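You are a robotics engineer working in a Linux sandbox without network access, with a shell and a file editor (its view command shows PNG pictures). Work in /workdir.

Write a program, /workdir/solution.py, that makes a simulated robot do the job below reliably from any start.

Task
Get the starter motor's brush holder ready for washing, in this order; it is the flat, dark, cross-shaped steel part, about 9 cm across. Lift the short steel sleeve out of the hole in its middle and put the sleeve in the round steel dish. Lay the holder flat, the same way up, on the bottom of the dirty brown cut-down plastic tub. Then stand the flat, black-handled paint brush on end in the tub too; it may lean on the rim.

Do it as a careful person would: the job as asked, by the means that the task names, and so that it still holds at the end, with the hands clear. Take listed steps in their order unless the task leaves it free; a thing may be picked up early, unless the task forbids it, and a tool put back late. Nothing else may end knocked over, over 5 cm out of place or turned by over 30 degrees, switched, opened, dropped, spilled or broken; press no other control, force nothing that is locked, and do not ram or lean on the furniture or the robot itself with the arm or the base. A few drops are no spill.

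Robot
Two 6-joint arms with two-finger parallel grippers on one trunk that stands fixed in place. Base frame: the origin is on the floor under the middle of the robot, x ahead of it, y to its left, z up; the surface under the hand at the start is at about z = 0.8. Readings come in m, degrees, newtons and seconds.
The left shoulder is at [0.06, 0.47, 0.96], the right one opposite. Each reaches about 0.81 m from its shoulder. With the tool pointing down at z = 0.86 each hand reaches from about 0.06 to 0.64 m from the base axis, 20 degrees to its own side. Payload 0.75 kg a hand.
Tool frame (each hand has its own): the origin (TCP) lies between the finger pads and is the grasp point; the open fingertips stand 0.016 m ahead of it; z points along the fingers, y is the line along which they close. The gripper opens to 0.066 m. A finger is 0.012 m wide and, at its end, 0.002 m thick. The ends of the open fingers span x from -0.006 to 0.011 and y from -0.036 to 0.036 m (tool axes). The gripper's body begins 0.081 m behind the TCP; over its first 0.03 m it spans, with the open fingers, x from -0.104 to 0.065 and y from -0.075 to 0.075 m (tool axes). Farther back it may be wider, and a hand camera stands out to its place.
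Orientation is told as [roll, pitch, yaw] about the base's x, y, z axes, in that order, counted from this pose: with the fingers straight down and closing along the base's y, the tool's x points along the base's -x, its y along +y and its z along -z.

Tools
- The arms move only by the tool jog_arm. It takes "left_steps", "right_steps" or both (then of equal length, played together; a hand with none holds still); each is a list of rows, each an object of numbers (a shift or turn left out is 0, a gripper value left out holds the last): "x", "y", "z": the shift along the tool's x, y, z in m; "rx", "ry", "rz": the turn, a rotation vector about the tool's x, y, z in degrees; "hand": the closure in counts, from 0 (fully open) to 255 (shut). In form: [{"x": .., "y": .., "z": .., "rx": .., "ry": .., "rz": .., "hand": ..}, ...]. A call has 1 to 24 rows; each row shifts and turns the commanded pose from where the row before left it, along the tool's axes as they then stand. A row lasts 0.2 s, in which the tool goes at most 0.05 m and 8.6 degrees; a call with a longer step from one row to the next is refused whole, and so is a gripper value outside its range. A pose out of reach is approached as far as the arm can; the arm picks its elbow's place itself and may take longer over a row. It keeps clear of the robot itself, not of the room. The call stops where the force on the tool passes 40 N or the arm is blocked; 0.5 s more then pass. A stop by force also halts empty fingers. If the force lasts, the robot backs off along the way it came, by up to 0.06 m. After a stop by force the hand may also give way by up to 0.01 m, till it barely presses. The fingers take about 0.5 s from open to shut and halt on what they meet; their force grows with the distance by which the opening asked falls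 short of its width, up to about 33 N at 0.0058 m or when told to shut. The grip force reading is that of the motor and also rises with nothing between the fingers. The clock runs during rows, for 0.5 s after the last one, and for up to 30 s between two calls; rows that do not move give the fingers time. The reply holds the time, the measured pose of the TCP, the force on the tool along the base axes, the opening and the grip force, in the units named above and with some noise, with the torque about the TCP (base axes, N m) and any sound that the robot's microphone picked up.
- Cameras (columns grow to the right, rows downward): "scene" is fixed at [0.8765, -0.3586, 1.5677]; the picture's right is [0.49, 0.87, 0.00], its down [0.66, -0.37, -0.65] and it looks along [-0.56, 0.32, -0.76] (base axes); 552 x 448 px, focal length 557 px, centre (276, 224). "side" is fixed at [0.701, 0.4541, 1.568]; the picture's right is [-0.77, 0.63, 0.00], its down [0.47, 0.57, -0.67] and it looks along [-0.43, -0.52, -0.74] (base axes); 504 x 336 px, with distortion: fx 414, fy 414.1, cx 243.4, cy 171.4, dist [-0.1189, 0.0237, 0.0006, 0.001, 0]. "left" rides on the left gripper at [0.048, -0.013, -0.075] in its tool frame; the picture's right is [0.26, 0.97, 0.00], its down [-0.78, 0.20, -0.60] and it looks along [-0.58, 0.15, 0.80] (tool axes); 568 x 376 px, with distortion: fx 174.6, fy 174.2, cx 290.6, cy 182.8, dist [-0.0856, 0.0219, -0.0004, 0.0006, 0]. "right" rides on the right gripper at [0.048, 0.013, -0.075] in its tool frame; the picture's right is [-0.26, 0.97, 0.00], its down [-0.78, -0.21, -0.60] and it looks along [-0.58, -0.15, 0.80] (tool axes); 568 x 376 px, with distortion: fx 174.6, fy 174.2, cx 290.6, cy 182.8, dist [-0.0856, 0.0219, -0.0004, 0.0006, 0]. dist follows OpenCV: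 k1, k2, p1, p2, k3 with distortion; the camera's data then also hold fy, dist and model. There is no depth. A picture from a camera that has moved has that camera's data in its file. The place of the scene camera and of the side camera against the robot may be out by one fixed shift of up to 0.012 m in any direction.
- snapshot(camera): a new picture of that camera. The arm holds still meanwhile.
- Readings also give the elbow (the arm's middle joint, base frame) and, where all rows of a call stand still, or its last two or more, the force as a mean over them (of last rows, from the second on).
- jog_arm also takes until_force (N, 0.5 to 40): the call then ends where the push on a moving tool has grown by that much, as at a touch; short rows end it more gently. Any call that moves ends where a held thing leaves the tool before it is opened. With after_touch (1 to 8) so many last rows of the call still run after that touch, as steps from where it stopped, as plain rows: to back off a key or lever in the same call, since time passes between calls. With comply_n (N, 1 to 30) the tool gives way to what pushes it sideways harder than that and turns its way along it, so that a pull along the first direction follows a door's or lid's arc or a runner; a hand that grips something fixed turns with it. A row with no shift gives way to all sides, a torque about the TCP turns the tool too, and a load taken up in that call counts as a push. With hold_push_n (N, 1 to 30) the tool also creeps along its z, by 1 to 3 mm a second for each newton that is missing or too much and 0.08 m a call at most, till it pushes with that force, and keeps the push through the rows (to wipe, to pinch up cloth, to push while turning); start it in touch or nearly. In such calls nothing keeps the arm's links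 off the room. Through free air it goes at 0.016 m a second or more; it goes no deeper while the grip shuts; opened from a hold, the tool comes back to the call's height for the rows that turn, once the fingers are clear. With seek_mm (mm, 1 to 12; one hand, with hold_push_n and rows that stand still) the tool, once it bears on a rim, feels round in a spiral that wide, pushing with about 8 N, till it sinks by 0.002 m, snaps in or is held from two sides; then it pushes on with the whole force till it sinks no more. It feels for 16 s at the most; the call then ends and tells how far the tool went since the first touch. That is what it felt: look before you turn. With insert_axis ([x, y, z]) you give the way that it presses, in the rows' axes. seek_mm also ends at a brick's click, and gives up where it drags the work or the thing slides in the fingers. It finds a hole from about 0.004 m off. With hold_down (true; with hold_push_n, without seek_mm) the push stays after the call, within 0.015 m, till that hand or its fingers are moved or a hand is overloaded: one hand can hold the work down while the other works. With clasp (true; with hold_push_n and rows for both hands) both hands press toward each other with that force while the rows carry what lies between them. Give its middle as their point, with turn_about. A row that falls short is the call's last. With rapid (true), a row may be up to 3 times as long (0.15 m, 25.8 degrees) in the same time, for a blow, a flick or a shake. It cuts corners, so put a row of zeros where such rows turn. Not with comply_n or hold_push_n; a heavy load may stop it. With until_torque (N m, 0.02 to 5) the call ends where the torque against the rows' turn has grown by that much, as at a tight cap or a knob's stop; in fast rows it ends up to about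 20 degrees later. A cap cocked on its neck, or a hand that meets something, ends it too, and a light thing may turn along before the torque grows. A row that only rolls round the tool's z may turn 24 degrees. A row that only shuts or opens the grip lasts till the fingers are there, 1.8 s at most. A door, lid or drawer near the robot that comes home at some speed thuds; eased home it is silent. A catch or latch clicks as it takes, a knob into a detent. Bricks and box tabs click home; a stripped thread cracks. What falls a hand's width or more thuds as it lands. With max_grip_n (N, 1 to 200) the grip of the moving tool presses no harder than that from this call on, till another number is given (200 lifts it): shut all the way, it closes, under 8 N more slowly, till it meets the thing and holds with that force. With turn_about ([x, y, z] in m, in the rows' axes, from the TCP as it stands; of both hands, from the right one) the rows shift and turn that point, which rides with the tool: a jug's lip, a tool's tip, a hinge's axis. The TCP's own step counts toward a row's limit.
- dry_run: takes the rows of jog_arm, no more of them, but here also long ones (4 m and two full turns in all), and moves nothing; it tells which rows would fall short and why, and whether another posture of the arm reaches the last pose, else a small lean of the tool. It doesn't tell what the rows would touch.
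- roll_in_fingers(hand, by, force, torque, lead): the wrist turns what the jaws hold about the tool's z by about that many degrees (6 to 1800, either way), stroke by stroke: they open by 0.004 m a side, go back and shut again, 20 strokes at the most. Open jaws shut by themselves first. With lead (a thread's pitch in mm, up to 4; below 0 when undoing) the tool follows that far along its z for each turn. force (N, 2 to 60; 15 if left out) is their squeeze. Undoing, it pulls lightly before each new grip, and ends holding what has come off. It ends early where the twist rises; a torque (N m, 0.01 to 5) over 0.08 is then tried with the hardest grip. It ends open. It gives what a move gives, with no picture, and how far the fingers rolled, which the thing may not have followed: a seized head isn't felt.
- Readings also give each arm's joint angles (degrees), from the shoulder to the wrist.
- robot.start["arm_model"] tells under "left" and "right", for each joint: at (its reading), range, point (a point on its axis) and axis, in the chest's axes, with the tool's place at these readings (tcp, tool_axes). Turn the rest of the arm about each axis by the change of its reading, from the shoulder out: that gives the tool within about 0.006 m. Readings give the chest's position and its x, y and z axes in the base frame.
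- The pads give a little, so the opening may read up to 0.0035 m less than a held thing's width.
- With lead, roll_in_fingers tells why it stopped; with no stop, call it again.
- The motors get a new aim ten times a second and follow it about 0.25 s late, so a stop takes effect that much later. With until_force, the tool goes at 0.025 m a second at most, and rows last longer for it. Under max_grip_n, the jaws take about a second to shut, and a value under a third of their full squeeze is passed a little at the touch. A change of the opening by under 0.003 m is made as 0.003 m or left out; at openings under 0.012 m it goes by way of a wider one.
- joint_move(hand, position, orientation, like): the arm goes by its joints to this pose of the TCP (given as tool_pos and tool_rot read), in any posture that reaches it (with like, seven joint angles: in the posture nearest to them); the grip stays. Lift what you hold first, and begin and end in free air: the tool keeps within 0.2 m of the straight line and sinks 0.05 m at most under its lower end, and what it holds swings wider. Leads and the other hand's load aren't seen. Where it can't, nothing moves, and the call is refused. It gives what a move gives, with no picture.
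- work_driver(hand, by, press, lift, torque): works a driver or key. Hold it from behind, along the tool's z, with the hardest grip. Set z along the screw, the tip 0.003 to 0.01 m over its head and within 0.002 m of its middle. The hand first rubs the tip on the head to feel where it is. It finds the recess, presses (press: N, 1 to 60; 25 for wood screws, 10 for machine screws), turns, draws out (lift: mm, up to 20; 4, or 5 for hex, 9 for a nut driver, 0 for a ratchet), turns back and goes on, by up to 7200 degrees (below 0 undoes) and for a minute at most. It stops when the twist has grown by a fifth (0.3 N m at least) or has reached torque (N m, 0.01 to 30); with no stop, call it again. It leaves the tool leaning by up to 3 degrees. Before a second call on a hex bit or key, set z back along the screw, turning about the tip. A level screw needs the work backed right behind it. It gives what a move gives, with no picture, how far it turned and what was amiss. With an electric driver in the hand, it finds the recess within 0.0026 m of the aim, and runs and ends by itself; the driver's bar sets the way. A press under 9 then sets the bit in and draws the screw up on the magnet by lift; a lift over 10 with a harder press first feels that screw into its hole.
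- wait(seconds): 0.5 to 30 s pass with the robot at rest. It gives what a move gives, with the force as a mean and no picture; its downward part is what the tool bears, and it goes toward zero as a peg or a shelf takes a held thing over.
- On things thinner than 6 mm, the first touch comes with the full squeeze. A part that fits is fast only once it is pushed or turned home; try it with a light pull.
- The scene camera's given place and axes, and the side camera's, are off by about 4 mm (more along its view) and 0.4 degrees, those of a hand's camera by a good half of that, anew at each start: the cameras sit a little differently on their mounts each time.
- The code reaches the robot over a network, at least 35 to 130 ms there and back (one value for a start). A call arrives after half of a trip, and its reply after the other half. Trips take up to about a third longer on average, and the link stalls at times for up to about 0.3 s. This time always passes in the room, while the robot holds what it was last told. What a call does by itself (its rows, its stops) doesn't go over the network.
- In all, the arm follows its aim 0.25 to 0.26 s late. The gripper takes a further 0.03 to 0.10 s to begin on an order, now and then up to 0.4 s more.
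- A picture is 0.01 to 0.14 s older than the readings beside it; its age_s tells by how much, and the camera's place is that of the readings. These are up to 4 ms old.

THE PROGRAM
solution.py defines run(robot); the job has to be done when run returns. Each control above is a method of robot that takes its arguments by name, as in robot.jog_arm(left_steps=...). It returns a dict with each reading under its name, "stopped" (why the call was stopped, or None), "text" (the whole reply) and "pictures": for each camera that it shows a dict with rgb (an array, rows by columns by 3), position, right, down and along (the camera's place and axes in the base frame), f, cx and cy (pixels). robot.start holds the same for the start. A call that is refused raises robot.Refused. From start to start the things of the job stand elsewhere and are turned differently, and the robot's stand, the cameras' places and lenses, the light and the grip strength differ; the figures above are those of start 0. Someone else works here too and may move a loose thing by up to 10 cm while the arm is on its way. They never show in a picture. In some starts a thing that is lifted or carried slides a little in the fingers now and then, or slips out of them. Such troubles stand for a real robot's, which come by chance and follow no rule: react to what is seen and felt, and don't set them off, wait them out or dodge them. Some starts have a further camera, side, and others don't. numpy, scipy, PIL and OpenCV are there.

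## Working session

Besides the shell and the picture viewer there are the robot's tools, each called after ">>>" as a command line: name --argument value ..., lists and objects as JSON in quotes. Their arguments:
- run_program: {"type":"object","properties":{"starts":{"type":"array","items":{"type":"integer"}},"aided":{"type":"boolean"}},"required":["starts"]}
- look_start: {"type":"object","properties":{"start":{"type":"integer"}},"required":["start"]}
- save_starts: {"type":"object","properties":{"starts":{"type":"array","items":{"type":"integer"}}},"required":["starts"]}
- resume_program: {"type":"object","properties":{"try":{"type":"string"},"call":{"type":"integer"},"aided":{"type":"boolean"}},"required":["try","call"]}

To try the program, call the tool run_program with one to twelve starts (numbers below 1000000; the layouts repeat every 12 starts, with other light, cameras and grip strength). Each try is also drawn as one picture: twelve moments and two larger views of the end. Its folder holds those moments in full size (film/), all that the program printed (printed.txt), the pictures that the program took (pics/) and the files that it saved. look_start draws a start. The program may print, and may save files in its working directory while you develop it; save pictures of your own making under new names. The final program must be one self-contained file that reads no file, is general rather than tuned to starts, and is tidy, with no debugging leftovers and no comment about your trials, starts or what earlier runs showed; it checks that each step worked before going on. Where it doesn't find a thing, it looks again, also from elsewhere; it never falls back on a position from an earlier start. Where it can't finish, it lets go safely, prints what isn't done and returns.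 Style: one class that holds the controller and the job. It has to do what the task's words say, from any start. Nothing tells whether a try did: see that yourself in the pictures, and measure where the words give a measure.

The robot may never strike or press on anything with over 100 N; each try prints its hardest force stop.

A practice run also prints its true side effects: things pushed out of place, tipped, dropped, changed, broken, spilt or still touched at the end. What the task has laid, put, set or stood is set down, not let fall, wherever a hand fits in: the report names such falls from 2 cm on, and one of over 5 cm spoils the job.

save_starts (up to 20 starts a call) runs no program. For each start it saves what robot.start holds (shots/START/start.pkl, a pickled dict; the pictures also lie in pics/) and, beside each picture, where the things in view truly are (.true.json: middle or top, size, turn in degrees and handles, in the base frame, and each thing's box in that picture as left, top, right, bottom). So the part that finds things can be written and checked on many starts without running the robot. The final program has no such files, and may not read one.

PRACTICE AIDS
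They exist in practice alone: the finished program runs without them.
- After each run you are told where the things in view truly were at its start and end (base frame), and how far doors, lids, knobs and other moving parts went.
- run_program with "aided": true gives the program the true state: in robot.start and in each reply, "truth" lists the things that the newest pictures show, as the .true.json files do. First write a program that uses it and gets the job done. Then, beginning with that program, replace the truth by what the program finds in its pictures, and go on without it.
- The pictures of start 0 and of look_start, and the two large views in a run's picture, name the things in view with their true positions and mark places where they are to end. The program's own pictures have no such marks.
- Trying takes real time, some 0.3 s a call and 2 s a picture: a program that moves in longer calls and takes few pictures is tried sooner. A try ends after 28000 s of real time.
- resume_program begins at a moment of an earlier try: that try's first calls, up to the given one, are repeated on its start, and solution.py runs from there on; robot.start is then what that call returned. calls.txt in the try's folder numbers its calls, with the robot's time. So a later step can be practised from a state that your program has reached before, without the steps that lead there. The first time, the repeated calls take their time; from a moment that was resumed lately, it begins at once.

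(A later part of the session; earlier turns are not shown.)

```bash
cd /workdir && cat src/30_vision.py src/40_plan.py
```

```text
    # ---------------------------------------------------------------- vision

    @staticmethod
    def make_shapes():
        """The edges of each thing; its origin lies in the middle of what it stands on."""
        side, end, top = HOLDER.half - HOLDER.wall / 2, HOLDER.outer - HOLDER.wall / 2, HOLDER.height
        box = np.vstack([line((0.018, y, top), (end - 0.002, y, top), 8, HOLDER.wall) for y in (-side, side)]
                        + [line((end, 0.002 - side, top), (end, side - 0.002, top), 6, HOLDER.wall)])
        outline = [((-0.098, 0.0058), (-0.089, 0.007), 3), ((-0.084, 0.0073), (-0.028, 0.0058), 14),
                   ((-0.024, 0.0069), (0, 0.0185), 8), ((0.005, 0.0197), (0.012, 0.02), 3),
                   ((0.017, 0.021), (0.0515, 0.021), 10)]
        brush = [line((a[0], s * a[1], 0.011), (b[0], s * b[1], 0.011), count)
                 for a, b, count in outline for s in (-1, 1)]
        brush += [line((x, -half, 0.011), (x, half, 0.011), count)
                  for x, half, count in ((-0.0998, 0.003, 3), (0.0151, 0.018, 10), (0.0535, 0.018, 6))]
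        return {
            "holder": np.vstack([placed(turn("z", angle), box) for angle in (0, 90, 180, 270)]),
            "sleeve": ring(SLEEVE.radius - SLEEVE.wall / 2, SLEEVE.height, 36, SLEEVE.wall),
            "tub": ring(TUB.radius, TUB.height, 90, 0.0016),
            "dish": np.vstack([ring(DISH.radius, DISH.height, 70), ring(DISH.floor_radius, DISH.floor, 50)]),
            "brush": np.vstack(brush),
        }

    @staticmethod
    def finger_edges(opening):
        """The edges of both fingers that their own camera sees."""
        edges = []
        for s in (-1, 1):
            def inner(x, lean, back):
                return x + lean * back, s * (opening / 2 + 0.1033 * back), -back

            def outer(back):
                return 0.0048 + 0.205 * back, s * (opening / 2 + 0.0024 + 0.429 * back), -back

            edges += [line(inner(-0.005, -0.363, 0.003), inner(-0.005, -0.363, 0.06), 20),
                      line(inner(-0.003, 0, 0), inner(0.003, 0, 0), 5),
                      line(inner(0.005, 0.193, 0.008), inner(0.005, 0.193, 0.045), 12),
                      line(outer(0.003), outer(0.036), 14),
                      line(inner(0.0052, -0.367, 0.026), inner(0.0052, -0.367, 0.057), 10),
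                      line(inner(-0.0047, 0.195, 0.026), inner(-0.0047, 0.195, 0.047), 10)]
        return np.vstack(edges)

    @staticmethod
    def finger_corners(opening, s):
        """Sections of one finger from its tip to its root, four corners each."""
        sections = ((0, -0.005, 0.005, 0.0024), (0.05, -0.0235, 0.015, 0.024), (0.058, -0.026, 0.0235, 0.027),
                    (0.064, -0.028, 0.026, 0.028), (0.072, -0.029, 0.024, 0.028), (0.09, -0.023, 0.019, 0.028))
        return np.array([[(x, s * (opening / 2 + y), -back) for x in (rear, front) for y in (0.1033 * back, thick)]
                         for back, rear, front, thick in sections])

    @staticmethod
    def camera_pose(picture):
        pose = shift(*picture["position"])
        axes = np.array([picture[key] for key in ("right", "down", "along")], float).T
        pose[:3, :3] = Rotation.from_matrix(axes).as_matrix()
        return pose

    def make_view(self, camera, picture):
        """A picture with its camera's pose and lens, and a mask of what the fingers leave free."""
        rgb = np.asarray(picture["rgb"], np.float32)
        view = SimpleNamespace(
            pose=self.camera_pose(picture), image=np.sqrt(rgb + 4), free=np.ones(rgb.shape[:2], np.uint8),
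            focal=np.array([picture["f"], picture.get("fy", picture["f"])]),
            centre=np.array([picture["cx"], picture["cy"]]) - 0.5,
            lens=np.array(picture.get("dist", np.zeros(5)), float), hand=None)
        if camera in SIDE:
            arm = self.arms[camera]
            view.hand = view.pose @ np.linalg.inv(arm.given_mount)
            view.pose = view.hand @ arm.mount
            for s in (-1, 1):
                corners = self.finger_corners(self.width(arm), s)
                for near, far in zip(corners, corners[1:]):
                    self.hide(view, apply(view.hand, np.linspace(near, far, 6).reshape(-1, 3)))
            view.free[-len(rgb) // 4:] = 0
        view.free[[0, -1]] = view.free[:, [0, -1]] = 0
        view.free = cv2.erode(view.free, np.ones((5, 5), np.uint8))
        return view

    def hide(self, view, points):
        """Mask what lies behind the hull of these points."""
        pixels, ahead = self.project(view, points)
        if ahead.sum() > 2:
            cv2.fillConvexPoly(view.free, cv2.convexHull(pixels[ahead].round().astype(np.int32)), 0)

    def look(self, camera):
        return self.make_view(camera, self.call(self.robot.snapshot, camera=camera)["pictures"][camera])

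    @staticmethod
    def project(view, points):
        """The pixels of points, and which of the points lie within the lens's field."""
        local = (points - view.pose[:3, 3]) @ view.pose[:3, :3]
        ahead = local[..., 2] > np.hypot(local[..., 0], local[..., 1]) / 3
        x, y = (np.where(ahead, local[..., i] / np.maximum(local[..., 2], 1e-6), 3) for i in (0, 1))
        k1, k2, p1, p2, k3 = view.lens
        r = x * x + y * y
        gain = 1 + r * (k1 + r * (k2 + r * k3))
        bent = np.stack([x * gain + 2 * p1 * x * y + p2 * (r + 2 * x * x),
                         y * gain + 2 * p2 * x * y + p1 * (r + 2 * y * y)], -1)
        return bent * view.focal + view.centre, ahead

    @staticmethod
    def sample(image, pixels, method=cv2.INTER_LINEAR):
        pixels = pixels.astype(np.float32)
        return cv2.remap(image, pixels[..., 0], pixels[..., 1], method)

    def shown(self, view, points):
        pixels, ahead = self.project(view, points)
        return ahead & (self.sample(view.free, pixels[None], cv2.INTER_NEAREST)[0] > 0)

    def grain(self, view, cells):
        """How the picture's edges run at each of a grid of points: the cosine and the sine of twice
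        their direction, which fade where there is no clear edge, and whether the point is seen."""
        pixels, ahead = self.project(view, cells)
        free = cv2.erode(self.sample(view.free, pixels, cv2.INTER_NEAREST) * ahead, np.ones((3, 3), np.uint8))
        if not free[:, 1:].any():
            return np.zeros((3, *free.shape), np.float32)
        zoom = np.median(np.linalg.norm(np.diff(pixels, axis=1), axis=-1)[free[:, 1:] > 0])
        flat = self.sample(cv2.GaussianBlur(view.image, (0, 0), max(0.5, 0.5 * zoom)), pixels)
        gx, gy = cv2.Scharr(flat, -1, 1, 0), cv2.Scharr(flat, -1, 0, 1)
        xx, yy, xy = (cv2.GaussianBlur(part.sum(-1), (0, 0), 0.9) for part in (gx * gx, gy * gy, gx * gy))
        weight = free / (xx + yy + 3 * np.median((xx + yy)[free > 0]) + 1e-6)
        return np.stack([(yy - xx) * weight, -2 * xy * weight, free]).astype(np.float32)

    def search(self, view, edges, plane, area, yaws, cell, keep=3, cover=0.7):
        """The poses on a plane at which a shape's edges run most like those in the picture.
        The score falls where less of the shape is seen than the share cover."""
        margin = int(np.hypot(edges[:, 0], edges[:, 1]).max() / cell) + 2
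        xs, ys = (np.arange(low - margin * cell, high + margin * cell, cell) for low, high in (area[:2], area[2:]))
        grains = {z: self.grain(view, apply(plane, np.stack(np.broadcast_arrays(xs[None], ys[:, None], z), -1)))
                  for z in set(edges[:, 2])}
        rows, columns = len(ys) - 2 * margin, len(xs) - 2 * margin
        best, best_yaw = np.zeros((rows, columns), np.float32), np.zeros((rows, columns))
        for yaw in yaws:
            total, count = np.zeros((2, rows, columns), np.float32)
            for (x, y, _, dx, dy, _, _), z in zip(placed(turn("z", yaw), edges), edges[:, 2]):
                row, column = margin + int(round(y / cell)), margin + int(round(x / cell))
                part = grains[z][:, row:row + rows, column:column + columns]
                total += part[0] * np.float32(dx * dx - dy * dy) + part[1] * np.float32(2 * dx * dy)
                count += part[2]
            score = total / np.maximum(count, cover * len(edges))
            best_yaw[score > best] = yaw
            best = np.maximum(best, score)
        peaks = np.argwhere((best == ndimage.maximum_filter(best, 9)) & (best > 0))
        peaks = sorted(map(tuple, peaks), key=lambda peak: -best[peak])[:keep]
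        return [(float(best[r, c]), plane @ shift(xs[margin + c], ys[margin + r]) @ turn("z", best_yaw[r, c]))
                for r, c in peaks]

    def match(self, view, edges, span):
        """For each edge sample: where it should be seen, its normal there, how far along that
        normal the picture's strongest such edge lies within span pixels, and its strength."""
        pixels = self.project(view, edges[:, :3])[0]
        along = self.project(view, edges[:, :3] + 1e-4 * edges[:, 3:6])[0] - pixels
        along /= np.linalg.norm(along, axis=1, keepdims=True) + 1e-12
        normal = along[:, ::-1] * [1, -1]
        thickness = view.focal[0] * edges[:, 6] / np.linalg.norm(edges[:, :3] - view.pose[:3, 3], axis=1)
        gap = np.where(edges[:, 6] > 0, np.maximum(1.6, 0.6 * thickness + 0.9), 0.8)[:, None]
        offsets = np.arange(-span, span + 0.01, 0.25)

        def profile(extra):
            points = pixels[:, None] + normal[:, None] * (offsets + extra)[..., None]
            return sum(self.sample(view.image, points + k * along[:, None], cv2.INTER_CUBIC) for k in (-1.5, 0, 1.5)) / 3

        low, middle, high = profile(-gap), profile(0 * gap), profile(gap)
        strip = (middle - (low + high) / 2 - 0.25 * np.abs(high - low)).mean(-1)
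        step = np.sqrt(((high - low) ** 2).mean(-1))
        response = ndimage.gaussian_filter1d(np.where(edges[:, 6:] > 0, strip, step), 2, axis=1)
        index = (response * (1 - 0.4 * (offsets / span) ** 2)).argmax(1)
        return pixels, normal, offsets[index], response[np.arange(len(edges)), index]

    def refine(self, view, edges, pose, sigma, rest=None, cover=0.7):
        """Fit a shape's pose to a picture. sigma tells how far each of its six freedoms may
        plausibly lie from the pose rest. Gives the pose and the share of edges that were found."""
        rest = pose if rest is None else rest
        sigma = np.array(sigma, float)
        probes = np.diag([1e-4] * 3 + [0.05] * 3)
        for span in (4, 3, 2, 2, 1.5):
            seen = edges[self.shown(view, apply(pose, edges[:, :3]))]
            if len(seen) < 0.35 * cover * len(edges):
                return pose, 0.0
            pixels, normal, offset, strength = self.match(view, placed(pose, seen), span)
            slopes = np.array([((self.project(view, apply(pose @ nudge(probe), seen[:, :3]))[0] - pixels) * normal)
                               .sum(1) / probe.sum() for probe in probes]).T * sigma
            trust = np.clip(strength / (np.median(strength) + 1e-6), 0.01, 1) * min(1, 40 / len(seen))
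            away, step = between(rest, pose) / sigma, np.zeros(6)
            for scale in (span, span / 2, 0.6, 0.5, 0.5):
                weights = trust / (0.16 * (1 + ((offset - slopes @ step) / scale) ** 2))
                step = np.linalg.solve(slopes.T * weights @ slopes + np.eye(6), slopes.T * weights @ offset - away)
            pose = pose @ nudge(step * sigma)
        offset = self.match(view, placed(pose, seen), 4)[2]
        return pose, float((np.abs(offset) <= 1).sum() / max(len(seen), 0.85 * cover * len(edges)))

    def calibrate(self, arm, pictures):
        """Find where the hand's camera sits from how it sees its own open fingers."""
        edges = self.finger_edges(self.width(arm))
        views = [self.make_view(arm.name, picture) for picture in pictures]
        view = views[0]
        view.free[:] = 1
        view.image = np.mean([other.image for other in views], axis=0)
        starts = grid((-0.003, 0, 0.003), (-0.003, 0, 0.003), (-0.005, 0, 0.005))
        pose, share = max((self.refine(view, edges, view.hand @ shift(*start), [0.004] * 3 + [0.3] * 3, rest=view.hand)
                           for start in starts), key=lambda fit: fit[1])
        if share > 0.6:
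            arm.mount = np.linalg.inv(pose) @ view.pose
        return share


    # ---------------------------------------------------------------- planning

    def hand_points(self, arm):
        """Points on the half open fingers, on their rail and on the two camera housings."""
        fingers = [np.linspace(near, far, 5).reshape(-1, 3) for corners in (self.finger_corners(0.04, s) for s in (-1, 1))
                   for near, far in zip(corners, corners[1:])]
        plates = [grid(np.linspace(*xs, 6), np.linspace(*ys, count), -back) for xs, ys, count, back in (
            ((-0.0335, 0.0205), (-0.075, 0.075), 16, 0.092),
            ((0.0385, 0.0605), (0.002 * arm.side, 0.024 * arm.side), 3, 0.088),
            ((-0.1135, -0.0535), (-0.023, 0.023), 6, 0.124))]
        return np.vstack(fingers + plates)

    def cups(self):
        return [(self.places[name], cup) for name, cup in CUPS.items() if name in self.places]

    def resting(self, name):
        """A thing's pose, made level unless it leans."""
        place = self.places[name]
        return place if slope(place) > LEANING else level(place)

    def headroom(self, arm, pose):
        """How far a hand and its load are over the least height at which they may travel."""
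        points = arm.points
        if self.load and self.load.arm is arm:
            points = np.vstack([points, apply(self.load.pose, OUTLINES[self.load.name])])
        points = apply(pose, points)
        ground = np.full(len(points), 0.04)
        for place, cup in self.cups():
            beside = np.hypot(*(points - place[:3, 3])[:, :2].T) - cup.radius - 0.035
            if cup is TUB:
                beside = np.minimum(beside, place[0, 3] + cup.radius - points[:, 0])    # unknown things lie behind it
            ground = np.maximum(ground, cup.height + 0.024 - np.maximum(beside, 0))
        if "brush" in self.places and not self.load:
            tip = apply(self.places["brush"], (-BRUSH.length / 2, 0, 0))
            beside = np.hypot(*(points - tip)[:, :2].T) - 0.04
            ground = np.maximum(ground, tip[2] - TABLE + 0.024 - 3 * np.maximum(beside, 0))
        return (points[:, 2] - TABLE - ground).min()

    def clearance(self, arm, pose):
        """The least distance of a hand from the walls of the tub and the dish, and of its body from the table."""
        points = apply(pose, arm.points) - [0, 0, TABLE]
        gaps = [points[arm.points[:, 2] < -0.08, 2].min()]
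        for place, cup in self.cups():
            beside = np.hypot(*(points - place[:3, 3])[:, :2].T) - cup.radius
            gaps.append(np.hypot(beside, np.maximum(points[:, 2] - cup.height, 0)).min())
        return min(gaps)

    def strain(self, arm, poses, tight=False):
        """How hard a series of hand poses is: near 0 if easy, and over 1 if it asks too much of the
        arm's reach or joints or, unless it is meant to be tight, leaves too little room. Turning
        the joints far counts too, as that changes the error of their readings."""
        joints = np.array([self.inverse(arm, pose) for pose in poses])
        slack = np.minimum(joints - arm.limits[:, 0], arm.limits[:, 1] - joints)[:, [0, 1, 3, 4, 5]].min()
        room = 1 if tight else min(self.clearance(arm, pose) for pose in poses)
        parts = [(max(self.stretch(arm, pose) for pose in poses) - 0.53) / (STRETCH + 0.004 - 0.53),
                 (30 - slack) / 24, (30 - joints[:, 4].min()) / 22, (0.025 - room) / 0.02]
        return (np.maximum(parts, 0) ** 4).sum() + (np.ptp(joints, axis=0).max() / 120) ** 2

    def best_way(self, arm, step, grasp):
        """The easiest way to put a thing in its place from this grasp, and its strain."""
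        goal = level(self.places[step.goal])

        def cost(bother, way):
            poses = [goal @ pose @ grasp.pose for pose in way]
            twist = self.inverse(arm, poses[0])[5] - self.joints(arm)[5] if self.load else 0
            return bother + self.strain(arm, poses, tight=step.name == "holder") + (twist / 400) ** 2

        return min(((cost(bother, way), way) for bother, way in step.ways(grasp)),
                   key=lambda option: option[0], default=(np.inf, None))

    def prospects(self, step):
        """Each arm and grasp, with how much harder it makes the placing than the best of them."""
        options = [(arm, grasp, self.best_way(arm, step, grasp)[0]) for arm in self.arms.values() for grasp in step.grasps()]
        least = min(strain for _, _, strain in options)
        if least > HOPELESS:
            raise Setback(f"neither hand can get at the {step.goal}")
        return [(arm, grasp, strain - least) for arm, grasp, strain in options]

    def best_grasp(self, place, prospects):
        """The cost, arm, side of the thing and grasp that suit both pick and place, or else the pick."""
        options = []
        for arm, grasp, onward in prospects:
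            for side in grasp.sides:
                strain = self.strain(arm, [place @ turn("z", side) @ pose for pose in grasp.stages + [grasp.pose]])
                cost = strain + grasp.bother + min(onward, DETOUR) + DETOUR * (strain > BEARABLE)
                options.append((cost, arm, side, grasp))
        return min(options, key=lambda option: option[0])

    def free_spots(self, name):
        """Poses between the places where things were seen to lie, each with a cost for being crowded."""
        others = np.vstack([apply(place, OUTLINES[other]) for other, place in self.places.items() if other != name])
        points = {tuple(np.round((share * first + (1 - share) * second) / 0.03) * 0.03)
                  for first in self.bench for second in self.bench for share in (0.25, 0.5)}
        spots = [shift(*point, TABLE) @ turn("z", yaw) for point in sorted(points) for yaw in range(0, 360, 30)]
        rooms = [distance.cdist(apply(spot, OUTLINES[name])[:, :2], others[:, :2]).min() for spot in spots]
        return [((max(0.06 - room, 0) / 0.015) ** 2, spot) for room, spot in zip(rooms, spots) if room > 0.03]

    def lookouts(self, point, elevation, span):
        """The free arms' poses from which their cameras have a point in plain view, easiest first,
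        each with the bearing of the camera from the point."""
        options = []
        for arm in self.arms.values():
            if self.load and self.load.arm is arm:
                continue
            for azimuth in range(0, 360, 30):
                for roll in range(0, 360, 45):
                    pose = shift(*point) @ turn("zy", azimuth, -90 - elevation) @ shift(z=-span) \
                        @ turn("zx", roll, -18) @ np.linalg.inv(arm.mount)
                    strain = self.strain(arm, [pose])
                    if strain < 1 and self.headroom(arm, pose) > 0:
                        travel = np.abs(self.inverse(arm, pose) - self.joints(arm)).max()
                        options.append((strain + travel / 100 + arm.parked, arm, azimuth, pose))
        return [option[1:] for option in sorted(options, key=lambda option: option[0])]
```

```bash
cd /workdir && cat src/50_find.py src/60_job.py; cat dev/build.sh dev/sm.sh
```

```text
    # ---------------------------------------------------------------- finding things

    def find(self, view, name, plane, reach, yaws, cell, heights=(0,), keep=1, cover=0.7):
        """Fits of a shape around a pose, best first; their quality runs from 0 to 2."""
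        area = reach if np.ndim(reach) else (-reach, reach, -reach, reach)
        tilt = 0.3 if view.hand is None or name == "brush" else 3      # the brush's outline hides its tilt
        sigma = [0.02, 0.02, 0.004 if view.hand is None else 0.008, tilt, tilt, 10]
        edges, fits = self.shapes[name], []
        for height in heights:
            for score, start in self.search(view, edges, plane @ shift(z=height), area, yaws, cell, keep, cover):
                twists = (0, -4, 4) if name == "brush" else (0,)
                pose, share = max((self.refine(view, edges, start @ turn("z", twist), sigma, cover=cover)
                                   for twist in twists), key=lambda fit: fit[1])
                fits.append(SimpleNamespace(pose=pose, score=score, share=share, quality=score + share))
        return sorted(fits, key=lambda fit: -fit.quality)

    def outside_cups(self, name, fits):
        others = [(place, cup) for place, cup in self.cups() if place is not self.places.get(name)]
        return [fit for fit in fits if all(apart(fit.pose, place) > cup.radius for place, cup in others)]

    def glances(self, point, elevation, span, count):
        """Hand cameras' views of a point, each from another side."""
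        taken = []
        for arm, azimuth, pose in self.lookouts(point, elevation, span):
            if len(taken) < count and all(abs(wrap(azimuth - other)) > 50 for other in taken):
                taken.append(azimuth)
                self.bring(arm, pose, opening=OPEN)
                yield self.look(arm.name)

    def accept(self, name, fits, least):
        """Take the best fit for a thing's place if it is good enough, else count the thing as lost."""
        best = max(fits, key=lambda fit: fit.quality, default=None)
        if not best or best.quality < least:
            self.lost.add(name)
            return False
        self.places[name] = best.pose
        self.lost.discard(name)
        return True

    def survey(self, views, name):
        """Look for a thing all over the bench in these views, and tell if it was found."""
        fits = [fit for view in views for fit in self.find(view, name, shift(z=TABLE), BENCH, YAWS[name], 0.002, keep=4)]
        if not self.accept(name, self.outside_cups(name, fits), SURE):
            return False
        self.places[name] = level(self.places[name])
        self.bench.append(self.places[name][:2, 3])
        return True

    def locate(self, name):
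        """Find a thing if it is lost: near its last place, in all cameras, then from all over the bench."""
        def seen_around(point, count):
            return any(self.survey([view], name) for view in self.glances((*point, TABLE), 70, 0.26, count))

        if name not in self.lost or name in self.places and seen_around(self.places[name][:2, 3], 1):
            return
        for arm in self.arms.values():
            self.park(arm)
        if self.survey([self.look(camera) for camera in self.cameras], name):
            return
        if not any(seen_around((np.mean(BENCH[:2]), y), 2) for y in np.linspace(*BENCH[2:], 6)[1:-1]):
            raise Setback(f"the {name} was not found")

    def sight(self, view, name):
        """Measure a thing's pose with a hand's camera, and tell if it was anywhere near its last place."""
        guess = self.places[name]
        if self.load:
            self.hide(view, apply(view.hand @ self.load.pose, OUTLINES[self.load.name]))
        yaws = [0] if len(YAWS[name]) == 1 else range(-12, 13, 3)
        heights = (-0.016, -0.008, 0, 0.008, 0.016) if name == "tub" else (-0.006, 0, 0.006)
        cover = np.clip(0.9 * self.shown(view, apply(guess, self.shapes[name][:, :3])).mean(), 0.3, 0.7)
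        fits = self.find(view, name, guess, 0.03, yaws, 0.0012, heights, cover=cover)
        if not fits or fits[0].quality < SURE:
            fits += self.outside_cups(name, self.find(view, name, guess, 0.14, YAWS[name], 0.0018, keep=3))
        return self.accept(name, fits, LIKELY)

    def track(self, arm, name):
        """Look at a thing that a hand closes in on; it is a setback if it has gone or moved far."""
        guess = self.places[name]
        if not self.sight(self.look(arm.name), name):
            raise Setback(f"the {name} is not where it was")
        step = between(guess, self.places[name])
        if np.hypot(*step[:2]) > 0.04 or abs(step[5]) > 20:
            raise Setback(f"the {name} has been moved")

    def hide_wall(self, view, place, cup):
        """Mask what a cup's near wall hides."""
        rim, foot = (apply(place, ring(cup.radius, z, 32)[:, :3]) for z in (cup.height, 0))
        free = view.free.copy()
        self.hide(view, rim)
        mouth = free - view.free
        self.hide(view, np.vstack([rim, foot]))
        view.free |= mouth

    def find_lying(self, view, name, place, cup):
        """Fits of a thing on a cup's floor."""
        floor = place @ shift(z=cup.floor)
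        return [fit for fit in self.find(view, name, floor, cup.floor_radius, YAWS[name], 0.0012, keep=3)
                if apart(fit.pose, floor) < cup.floor_radius - 0.01]

    def find_standing(self, view, name, place, cup):
        """Fits of the brush as it may lean on the tub's rim."""
        edges, starts = self.shapes[name], []
        for azimuth, lean, face in grid(range(0, 360, 15), (8, 15, 26, 40, 52), (0, 180)):
            out = RIM_LIMIT - BRUSH.thickness / 2 - (cup.height - cup.floor) * np.tan(np.radians(lean))
            pose = place @ turn("z", azimuth) @ standing(out, 0, lean, face)
            eye = apply(np.linalg.inv(pose), view.pose[:3, 3])
            if eye[2] > 0.45 * np.linalg.norm(eye):
                starts += self.search(view, edges, pose, (-0.005, 0.005, -0.014, 0.014), range(-12, 13, 3), 0.0015, 1, 0.6)
        fits = [self.refine(view, edges, start, [0.002, 0.006, 0.002, 5, 4, 5], cover=0.6)
                for _, start in sorted(starts, key=lambda start: -start[0])[:12]]
        return [SimpleNamespace(pose=pose, quality=score + share) for pose, share in fits
                for score, _ in self.search(view, edges, pose, (-0.001, 0.001) * 2, [0], 0.001, 1, 0.6)]

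    # ---------------------------------------------------------------- handling

    def pick(self, step, prospects):
        """Close in on a thing, looking again at each stage, then grip it and lift it."""
        name, mark = step.name, self.mark(step.name)
        cost, arm, side, grasp = self.best_grasp(self.resting(mark), prospects)
        if cost > HOPELESS:
            raise Setback(f"neither hand can get at the {name}")
        self.places[mark] = self.resting(mark) @ turn("z", side)
        self.bring(arm, self.places[mark] @ grasp.stages[0], opening=grasp.opening)
        self.track(arm, mark)
        for stage, pace in zip(grasp.stages[1:], (0.012, 0.006)):
            self.straight(arm, self.places[mark] @ stage, pace)
            self.track(arm, mark)
        place = self.places[mark]
        self.straight(arm, place @ grasp.pose, 0.003, touching=True)
        self.fingers(arm, 0, max_grip_n=25)
        self.places[name] = place
        if abs(self.width(arm) - grasp.width) > 0.003:
            self.lost.add(name)
            self.fingers(arm, min(self.width(arm) + 0.008, grasp.opening))
            raise Setback(f"the fingers missed the {name}")
        self.load = SimpleNamespace(name=name, arm=arm, grasp=grasp, pose=np.linalg.inv(grasp.pose))
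        self.carry(shift(z=0.03) @ place @ shift(x=0.03 * min(place[2, 0], 0)), 0.004, touching=True)
        self.rise(arm)

    def mark(self, name):
        """What is looked at to find a thing: until it is taken out, the sleeve goes with the holder."""
        return "holder" if name == "sleeve" and name not in self.places else name

    def check_load(self):
        load = self.load
        if self.width(load.arm) < load.grasp.width - 0.004:
            self.load = None
            self.places[load.name] = level(self.hand(load.arm) @ load.pose)
            self.lost.add(load.name)
            raise Setback(f"the {load.name} slipped out of the fingers")

    def carry(self, pose, pace=None, **options):
        """Take the held thing to a pose: by a swing, or straight at a given pace."""
        arm, goal = self.load.arm, pose @ np.linalg.inv(self.load.pose)
        if pace:
            self.straight(arm, goal, pace, **options)
        else:
            self.bring(arm, goal)
        self.check_load()

    def touch_down(self, place, pose):
        """Lower the held thing to a pose on a place till it is borne; gives the place at the height that was felt."""
        for depth in (0.005, 0.01, 0.015):
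            self.carry(shift(z=-depth) @ place @ pose, 0.003, touching=True)
            height = (self.hand(self.load.arm) @ self.load.pose - place @ pose)[2, 3]
            if height + depth > 0.003:
                break
        return shift(z=height) @ place

    def release(self, opening):
        load, self.load = self.load, None
        self.places[load.name] = self.hand(load.arm) @ load.pose
        self.lost.add(load.name)
        self.fingers(load.arm, opening)

    def set_aside(self, prospects=()):
        """Set the held thing down on a free part of the bench, where it can be taken in a better grasp."""
        arm, grasp, name = self.load.arm, self.load.grasp, self.load.name
        options = []
        for crowding, spot in self.free_spots(name):
            poses = [spot @ shift(z=z) @ grasp.pose for z in (0, 0.06)]
            travel = np.abs(self.inverse(arm, poses[1]) - self.joints(arm)).max()
            options.append((crowding + self.strain(arm, poses) + (travel / 100) ** 2 + 3 * apart(spot, self.places[name]), spot))
        options.sort(key=lambda option: option[0])
        wanted = [prospect for prospect in prospects if prospect[2] < 1]
        if wanted:
            options = [(cost + self.best_grasp(spot, wanted)[0], spot) for cost, spot in options[:80]]
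        spot = min(options, key=lambda option: option[0])[1]
        self.carry(spot @ shift(z=0.06))
        self.carry(spot @ shift(z=-0.004), 0.004, touching=True)
        self.release(grasp.opening)
        self.lost.discard(name)
        self.rise(arm)

    # ---------------------------------------------------------------- the sleeve

    @staticmethod
    def sleeve_grasps():
        """Across the sleeve, with the fingers in two of the holder's open channels."""
        return [SimpleNamespace(pose=shift(z=0.008) @ pointing(tilt, roll), sides=range(0, 360, 90),
                                stages=[shift(z=z) @ pointing(tilt, roll) for z in (0.09, 0.04, 0.024)],
                                opening=0.046, width=0.0297, bother=((tilt - 20) / 25) ** 2 + roll / 600)
                for tilt in (10, 20, 28, 36) for roll in (0, 180)]

    @staticmethod
    def sleeve_ways(grasp):
        return [(0, [turn("z", yaw) @ shift(z=z) for z in (0.07, 0.028, DISH.floor - 0.002)]) for yaw in range(0, 360, 20)]

    def place_sleeve(self, way):
        arm, grasp = self.load.arm, self.load.grasp
        self.carry(self.places["dish"] @ way[0])
        self.track(arm, "dish")
        self.carry(self.places["dish"] @ way[1], 0.01)
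        self.track(arm, "dish")
        dish = self.places["dish"]
        self.carry(dish @ way[2], 0.004, touching=True)
        self.release(grasp.opening)
        self.straight(arm, dish @ way[0] @ shift(z=0.01) @ grasp.pose, 0.01)

    # ---------------------------------------------------------------- the holder

    @staticmethod
    def holder_grasps():
        """Across the channel that lies ahead of the hand, with the finger tips down on the plate."""
        return [SimpleNamespace(pose=shift(0.028, 0, 0.002) @ pointing(tilt, roll), sides=range(0, 360, 90),
                                stages=[shift(0.028 - back * (roll > 0), 0, z) @ pointing(tilt, roll)
                                        for back, z in ((0.04, 0.095), (0.03, 0.05), (0.005, 0.024))],
                                opening=0.034, width=0.0166, bother=((tilt - 27) / 20) ** 2, tilt=tilt, roll=roll)
                for tilt in (20, 26, 30) for roll in (0, 180)]

    @staticmethod
    def holder_ways(grasp):
        """Down through the tub's mouth with the fingers in its middle; the camera has to be on top."""
        if not grasp.roll or grasp.tilt < 25:
            return []
        stages = ((-0.03, 0.1), (-0.006, 0.08), (0, 0.035), (0.007, 0.014), (0.01, -0.002))
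        return [(0, [turn("z", yaw) @ shift(x, 0, TUB.floor + z) for x, z in stages]) for yaw in range(-90, 91, 5)]

    def place_holder(self, way):
        arm, grasp = self.load.arm, self.load.grasp
        self.carry(self.places["tub"] @ way[0])
        self.track(arm, "tub")
        self.carry(self.places["tub"] @ way[1], 0.008)
        self.track(arm, "tub")
        tub = self.places["tub"]
        for pose, pace in zip(way[2:], (0.008, 0.005, 0.003)):
            self.carry(tub @ pose, pace, touching=pace < 0.008)
        self.release(0.024)
        self.straight(arm, tub @ way[-1] @ shift(z=0.03) @ grasp.pose, 0.005, touching=True)
        self.straight(arm, tub @ way[1] @ shift(z=0.02) @ grasp.pose, 0.01)
        self.straight(arm, tub @ way[0] @ shift(z=0.01) @ grasp.pose, 0.01)

    @staticmethod
    def lies_flat(pose):
        return abs(pose[2, 3] - TUB.floor) < 0.012 and slope(pose) < 10

    # ---------------------------------------------------------------- the brush

    @staticmethod
    def brush_grasps():
        """Across the handle, close to the head."""
        return [SimpleNamespace(pose=shift(-0.04, 0, 0.006) @ pointing(tilt, roll), sides=[0],
                                stages=[shift(-0.04 + (ahead if roll else -ahead), 0, z) @ pointing(tilt, roll)
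                                        for ahead, z in ((0.03, 0.13), (0.02, 0.06), (0, 0.026))],
                                opening=0.04, width=0.0132, bother=((tilt - 34) / 25) ** 2, tilt=tilt, roll=roll)
                for tilt in (-15, 8, 17, 26, 35) for roll in (0, 180)]

    def cramp(self, azimuth):
        """How ill the tub's side in this direction suits the brush's foot, which needs room between
        the wall and the holder, and should come to rest against two of the holder's arms."""
        holder = turn("z", -azimuth) @ self.inside["holder"]
        corners = np.vstack([apply(holder @ turn("z", side), grid(HOLDER.outer, (-HOLDER.half, HOLDER.half), 0))
                             for side in range(0, 360, 90)])
        room = FOOT_LIMIT - corners[np.abs(corners[:, 1]) < BRUSH.width / 2 + 0.008, 0].max()
        return (max(0.02 - room, 0) / 0.005) ** 2 + ((bearing(holder[:2, 0]) % 90 - 45) / 33) ** 4

    def brush_ways(self, grasp):
        """Bristles down along the wall to the floor, then across to the holder, which keeps them from
        sliding, till the brush leans toward the rim. It must not touch the rim, or the tub would tip.
        The camera has to be on the bristles' side to see the tub."""
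        if not grasp.roll or grasp.tilt < 15:
            return []
        dip = grasp.tilt - 43
        poses = [standing(*stage) for stage in ((0.022, 0.1, dip), (0.022, 0.03, dip), (0.046, 0.024, -5),
                                                (0.045, 0, -5), (0.033, 0, 5), (0.022, 0, 14.5))]

        def outside(out, aside, height, tilt):
            return [shift(out, aside, height) @ turn("z", 180) @ pointing(tilt) @ np.linalg.inv(grasp.pose)]

        return [(self.cramp(azimuth), [turn("z", azimuth) @ pose for pose in way])
                for way in (outside(0.07, aside, 0.23, 42) + poses + outside(0.155, 0, 0.19, 60) for aside in (-0.085, 0.085))
                for azimuth in range(0, 360, 10) if self.cramp(azimuth) < HOPELESS]

    def place_brush(self, way):
        arm, grasp = self.load.arm, self.load.grasp
        beside, over, inside, at_wall, *footholds, clear = way
        self.carry(self.places["tub"] @ beside)
        self.track(arm, "tub")
        self.carry(self.places["tub"] @ over, 0.012)
        self.carry(self.places["tub"] @ inside, 0.008)
        self.track(arm, "tub")
        self.carry(self.places["tub"] @ at_wall, 0.003, touching=True)
        tub = self.touch_down(self.places["tub"], footholds[0])
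        for last, foothold in zip(footholds, footholds[1:]):
            for pose in (last, foothold):
                self.carry(tub @ shift(z=0.008) @ pose, 0.003, touching=True)
            tub = self.touch_down(tub, foothold)
        self.release(grasp.opening)
        self.straight(arm, self.hand(arm) @ shift(z=-0.06), 0.008)
        self.straight(arm, tub @ clear @ grasp.pose, 0.01)

    @staticmethod
    def stands_up(pose):
        return -pose[2, 0] > np.cos(np.radians(STEEPEST)) and pose[2, 3] > 0.46 * BRUSH.length

    # ---------------------------------------------------------------- the job

    def is_placed(self, step, arm=None):
        """Look whether a thing is in its place: with the hand that put it there, then from other sides."""
        name, cup = step.name, CUPS[step.goal]
        height, elevation, span = step.outlook
        point = apply(level(self.places[step.goal]), (0, 0, height))
        for view in chain([self.look(arm.name)] if arm else [], self.glances(point, elevation, span, 3)):
            if self.sight(view, step.goal):
                place = self.places[step.goal]
                self.hide_wall(view, place, cup)
                if self.accept(name, step.find(view, name, place, cup), LIKELY):
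                    self.inside[name] = np.linalg.inv(place) @ self.places[name]
                    if step.is_right(self.inside[name]):
                        return True
        return False

    def attempt(self, step):
        """One try at a step, from whatever state the tries before it have left."""
        if self.load:
            self.check_load()
        for arm in self.arms.values():
            self.rise(arm)
        self.locate(step.goal)
        prospects = self.prospects(step)
        if not self.load:
            if step.name in self.lost and step.name in self.places and self.is_placed(step):
                return
            self.locate(self.mark(step.name))
            self.pick(step, prospects)
        arm, grasp = self.load.arm, self.load.grasp
        if not any(other is arm and np.allclose(choice.pose, grasp.pose) and onward < DETOUR for other, choice, onward in prospects):
            self.set_aside(prospects)
            raise Setback(f"the {step.name} has to be taken in another grasp")
        step.place(self.best_way(arm, step, grasp)[1])
        if not self.is_placed(step, arm):
            raise Setback(f"the {step.name} was not seen in its place")

    def achieve(self, action, *arguments):
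        """Try something till it works, and tell if it did."""
        for _ in range(ATTEMPTS):
            try:
                action(*arguments)
                return True
            except Setback as setback:
                print(f"Setback: {setback}.")
        return False

    def withdraw(self):
        """Set down what is still held, and take both hands clear."""
        for arm in self.arms.values():
            self.rise(arm)
        if self.load:
            self.set_aside()
        for arm in self.arms.values():
            self.park(arm)

    def work(self):
        start = self.robot.start["pictures"]
        for arm in self.arms.values():
            self.calibrate(arm, [start[arm.name]])
        views = [self.make_view(camera, start[camera]) for camera in self.cameras]
        for name in ("dish", "tub", "holder", "brush"):
            self.survey(views, name)
        steps = [Step("sleeve", "dish", self.sleeve_grasps, self.sleeve_ways, self.place_sleeve,
                      (0.02, 70, 0.2), self.find_lying, lambda pose: True),
                 Step("holder", "tub", self.holder_grasps, self.holder_ways, self.place_holder,
                      (0.04, 72, 0.17), self.find_lying, self.lies_flat),
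                 Step("brush", "tub", self.brush_grasps, self.brush_ways, self.place_brush,
                      (0.1, 35, 0.26), self.find_standing, self.stands_up)]
        while steps and self.achieve(self.attempt, steps[0]):
            steps.pop(0)
        self.achieve(self.withdraw)
        for step in steps:
            print(f"Not done: the {step.name} is not in its place in the {step.goal}.")


def run(robot):
    WashJob(robot).work()
#!/bin/bash
# build.sh [dev [experiment file]]
cd /workdir; cat src/*.py > dev/core.py; if [ -n "$1" ]; then cat dev/core.py dev/dbg.py $2 > solution.py; else cp dev/core.py solution.py; fi
#!/bin/bash
# sm.sh run-prefix : one line per try
for d in /workdir/runs/$1_*; do echo "$(basename $d): $(grep -E "SETBACK|PLAN|STANDING" $d/log.txt | sed -E 's/ +/ /g; s/SETBACK the /!/; s/was stopped.*/stop/; s/PLAN (.)[a-z]* (.)[a-z]* side [0-9]* tilt ([-0-9]*) flip (.) pick ([0-9.]*) place ([0-9.inf]*)/\1\2\3f\4(\5,\6)/; s/ STANDING lean ([0-9]*)[0-9.]* q ([0-9.]*).*/L\1q\2/' | uniq -c | sed -E 's/^ *1 //; s/^ *([0-9]+) /\1x/' | tr '\n' ';' | cut -c1-${2:-400})"; done
```

```bash
cd /workdir && cat dev/dbg.py; cat src/*.py | awk 'length>120{print FILENAME": "NR": "length}' | wc -l; for f in src/*.py; do awk -v f=$f 'length>120{print f":"FNR":"length}' $f; done; python -m pyflakes --version; python -m pycodestyle --version; ls runs | tail -3
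```

```text
np.set_printoptions(precision=1,suppress=True,linewidth=200)
import time as _time,pickle as _pickle
NM={'holder':'brush holder','tub':'cut-down tub','dish':'steel parts dish','brush':'paint brush','sleeve':'keeper sleeve'}
def fmt(p): return f"{(p[:3,3]*1e3).round(1)} yaw {bearing(p[:2,0]):.1f} slope {slope(p):.1f}"
def log(*a):
    with open('log.txt','a') as f: print(*a,file=f)
class Spy:
    def __init__(s,r): s.r=r;s.start=r.start;s.Refused=r.Refused;s.n=0;s.TR={};s.t=0;s.see(r.start)
    def see(s,rep):
        s.t=rep.get('time',s.t)
        for t in rep.get('truth',[]):
            k={v:k for k,v in NM.items()}.get(t['name'])
            if not k: continue
            o=s.TR.get(k)
            if o is None or np.abs(np.subtract(o['centre'],t['centre'])).max()>.0015 or abs(o['tilt']-t['tilt'])>1 or abs(wrap(o['yaw']-t['yaw']))>3:
                s.TR[k]=t;log(f"         TRUE {k} {t['centre']} yaw {t['yaw']} tilt {t['tilt']} z {t.get('foot_top_z')}")
    def __getattr__(s,n):
        def call(**k):
            rep=getattr(s.r,n)(**k);s.n+=1;s.see(rep);return rep
        return call
class Dev(WashJob):
    VIEWS=[]
    def rep(s,arm,goal,tag):
        h=s.hand(arm);r=s.reading
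        log(f"{s.robot.n:3d} {tag:8s} {arm.name[0]} t{r['time']:.0f} at {(h[:3,3]*1e3).round(0)} err {(h[:3,3]-goal[:3,3])*1e3} {between(goal,h)[3:]} q {s.joints(arm).round(0)} F {r[arm.name+'_contact_force']} w {s.width(arm)} {r['stopped'] or ''}")
    def straight(s,arm,goal,*a,**k):
        try: super().straight(arm,goal,*a,**k)
        finally: s.rep(arm,goal,'straight')
    def swing(s,arm,goal,*a,**k):
        try: super().swing(arm,goal,*a,**k)
        finally: s.rep(arm,goal,'swing')
    def fingers(s,arm,opening,*a,**k):
        h=s.hand(arm)
        try: super().fingers(arm,opening,*a,**k)
        finally: s.rep(arm,h,f'grip {opening:.3f}')
    def look(s,camera):
        v=super().look(camera);log(f"{s.robot.n:3d} look {camera}");v.call=s.robot.n;v.camera=camera
        s.VIEWS.append({k:x for k,x in vars(v).items() if k not in('image','free')}|dict(width=s.width(s.arms[camera]) if camera in SIDE else None,places=dict(s.places),load=s.load and (s.load.name,s.load.arm.name,s.load.pose),truth=dict(s.robot.TR)))
        _pickle.dump(s.VIEWS,open('views.pkl','wb'));return v
    def find(s,view,name,plane,reach,*a,**k):
        t=_time.time();F=super().find(view,name,plane,reach,*a,**k)
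        log(f"      find {name} r{reach if not np.ndim(reach) else 'all'} "+(f"{F[0].score:.2f}/{F[0].share:.2f} {fmt(F[0].pose)} next {[round(f.quality,2) for f in F[1:] if apart(f.pose,F[0].pose)>.01][:2]}" if F else 'none')+f" {_time.time()-t:.1f}s");return F
    def pick(s,step,P):
        m=s.mark(step.name);c,arm,side,g=s.best_grasp(s.resting(m),P);b=s.resting(m)@turn('z',side)
        log(f"PLAN {step.name} {arm.name} side {side} tilt {180-slope(g.pose):.0f} flip {int(g.pose[0,0]>0)} pick {s.strain(arm,[b@p for p in g.stages+[g.pose]]):.2f} place {s.best_way(arm,step,g)[0]:.2f}");super().pick(step,P)
    DR=[]
    def drive(s,arm,path,opening=None,touching=False,**k):
        b=s.joints(arm);super().drive(arm,path,opening,touching,**k)
        s.DR.append(dict(arm=arm.name,call=s.robot.n,before=b,path=np.array(path),aim=arm.aim.copy(),after=s.joints(arm),touching=touching,load=s.load and s.load.name,F=s.reading[arm.name+'_contact_force']));_pickle.dump(s.DR,open('drives.pkl','wb'))
    def find_standing(s,v,n,place,cup):
        F=super().find_standing(v,n,place,cup);f=max(F,key=lambda f:f.quality,default=None)
        if f: p=np.linalg.inv(place)@f.pose;log('   STANDING',f"lean {np.degrees(np.arccos(-p[2,0])):.1f} q {f.quality:.2f} centre {apply(p,(0,0,.0065))*1e3}")
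        return F
    def is_placed(s,step,arm=None):
        r=super().is_placed(step,arm);log('   PLACED',step.name,r);return r
    def note(s,arm):
        T=s.robot.TR;M=np.linalg.inv(s.places['tub'])@s.hand(arm)@s.load.pose;foot=apply(M,(.0985,0,.0065));c=apply(M,(0,0,.0065));t=''
        if 'brush' in T: t=f"| centre err {1e3*(c-np.array(T['brush']['centre'])+[*T['tub']['centre'][:2],TABLE])} lean err {slope(M)-T['brush']['tilt']:.1f}"
        log('   NOTE foot r %.1f z %.1f az %.0f lean %.1f'%(1e3*np.hypot(*foot[:2]),1e3*foot[2]-4,bearing(foot),slope(M)-90),t)
    def track(s,arm,name):
        super().track(arm,name)
        if s.load and s.load.name=='brush': s.note(arm)
    def carry(s,pose,pace=None,**k):
        super().carry(pose,pace,**k)
        if s.load.name=='brush' and pace==.003: s.note(s.load.arm)
    def attempt(s,step):
        log('ATTEMPT',step.name)
        try: super().attempt(step)
        except Setback as e: log('SETBACK',e);raise
    def calibrate(s,arm,p):
        sh=super().calibrate(arm,p);log('cal',arm.name,round(sh,2),between(arm.given_mount,arm.mount)*[1e3,1e3,1e3,1,1,1]);return sh
def run(robot):
    s=Dev(Spy(robot));s.work();s.look('scene')
10
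src/00_head.py:109:126
src/30_vision.py:161:121
src/40_plan.py:6:122
src/40_plan.py:74:125
src/50_find.py:43:121
src/50_find.py:109:123
src/60_job.py:71:129
src/60_job.py:95:123
src/60_job.py:179:126
src/60_job.py:235:133
020_start84
020_start87
020_start88
python3.13: No module named pyflakes
python3.13: No module named pycodestyle
```

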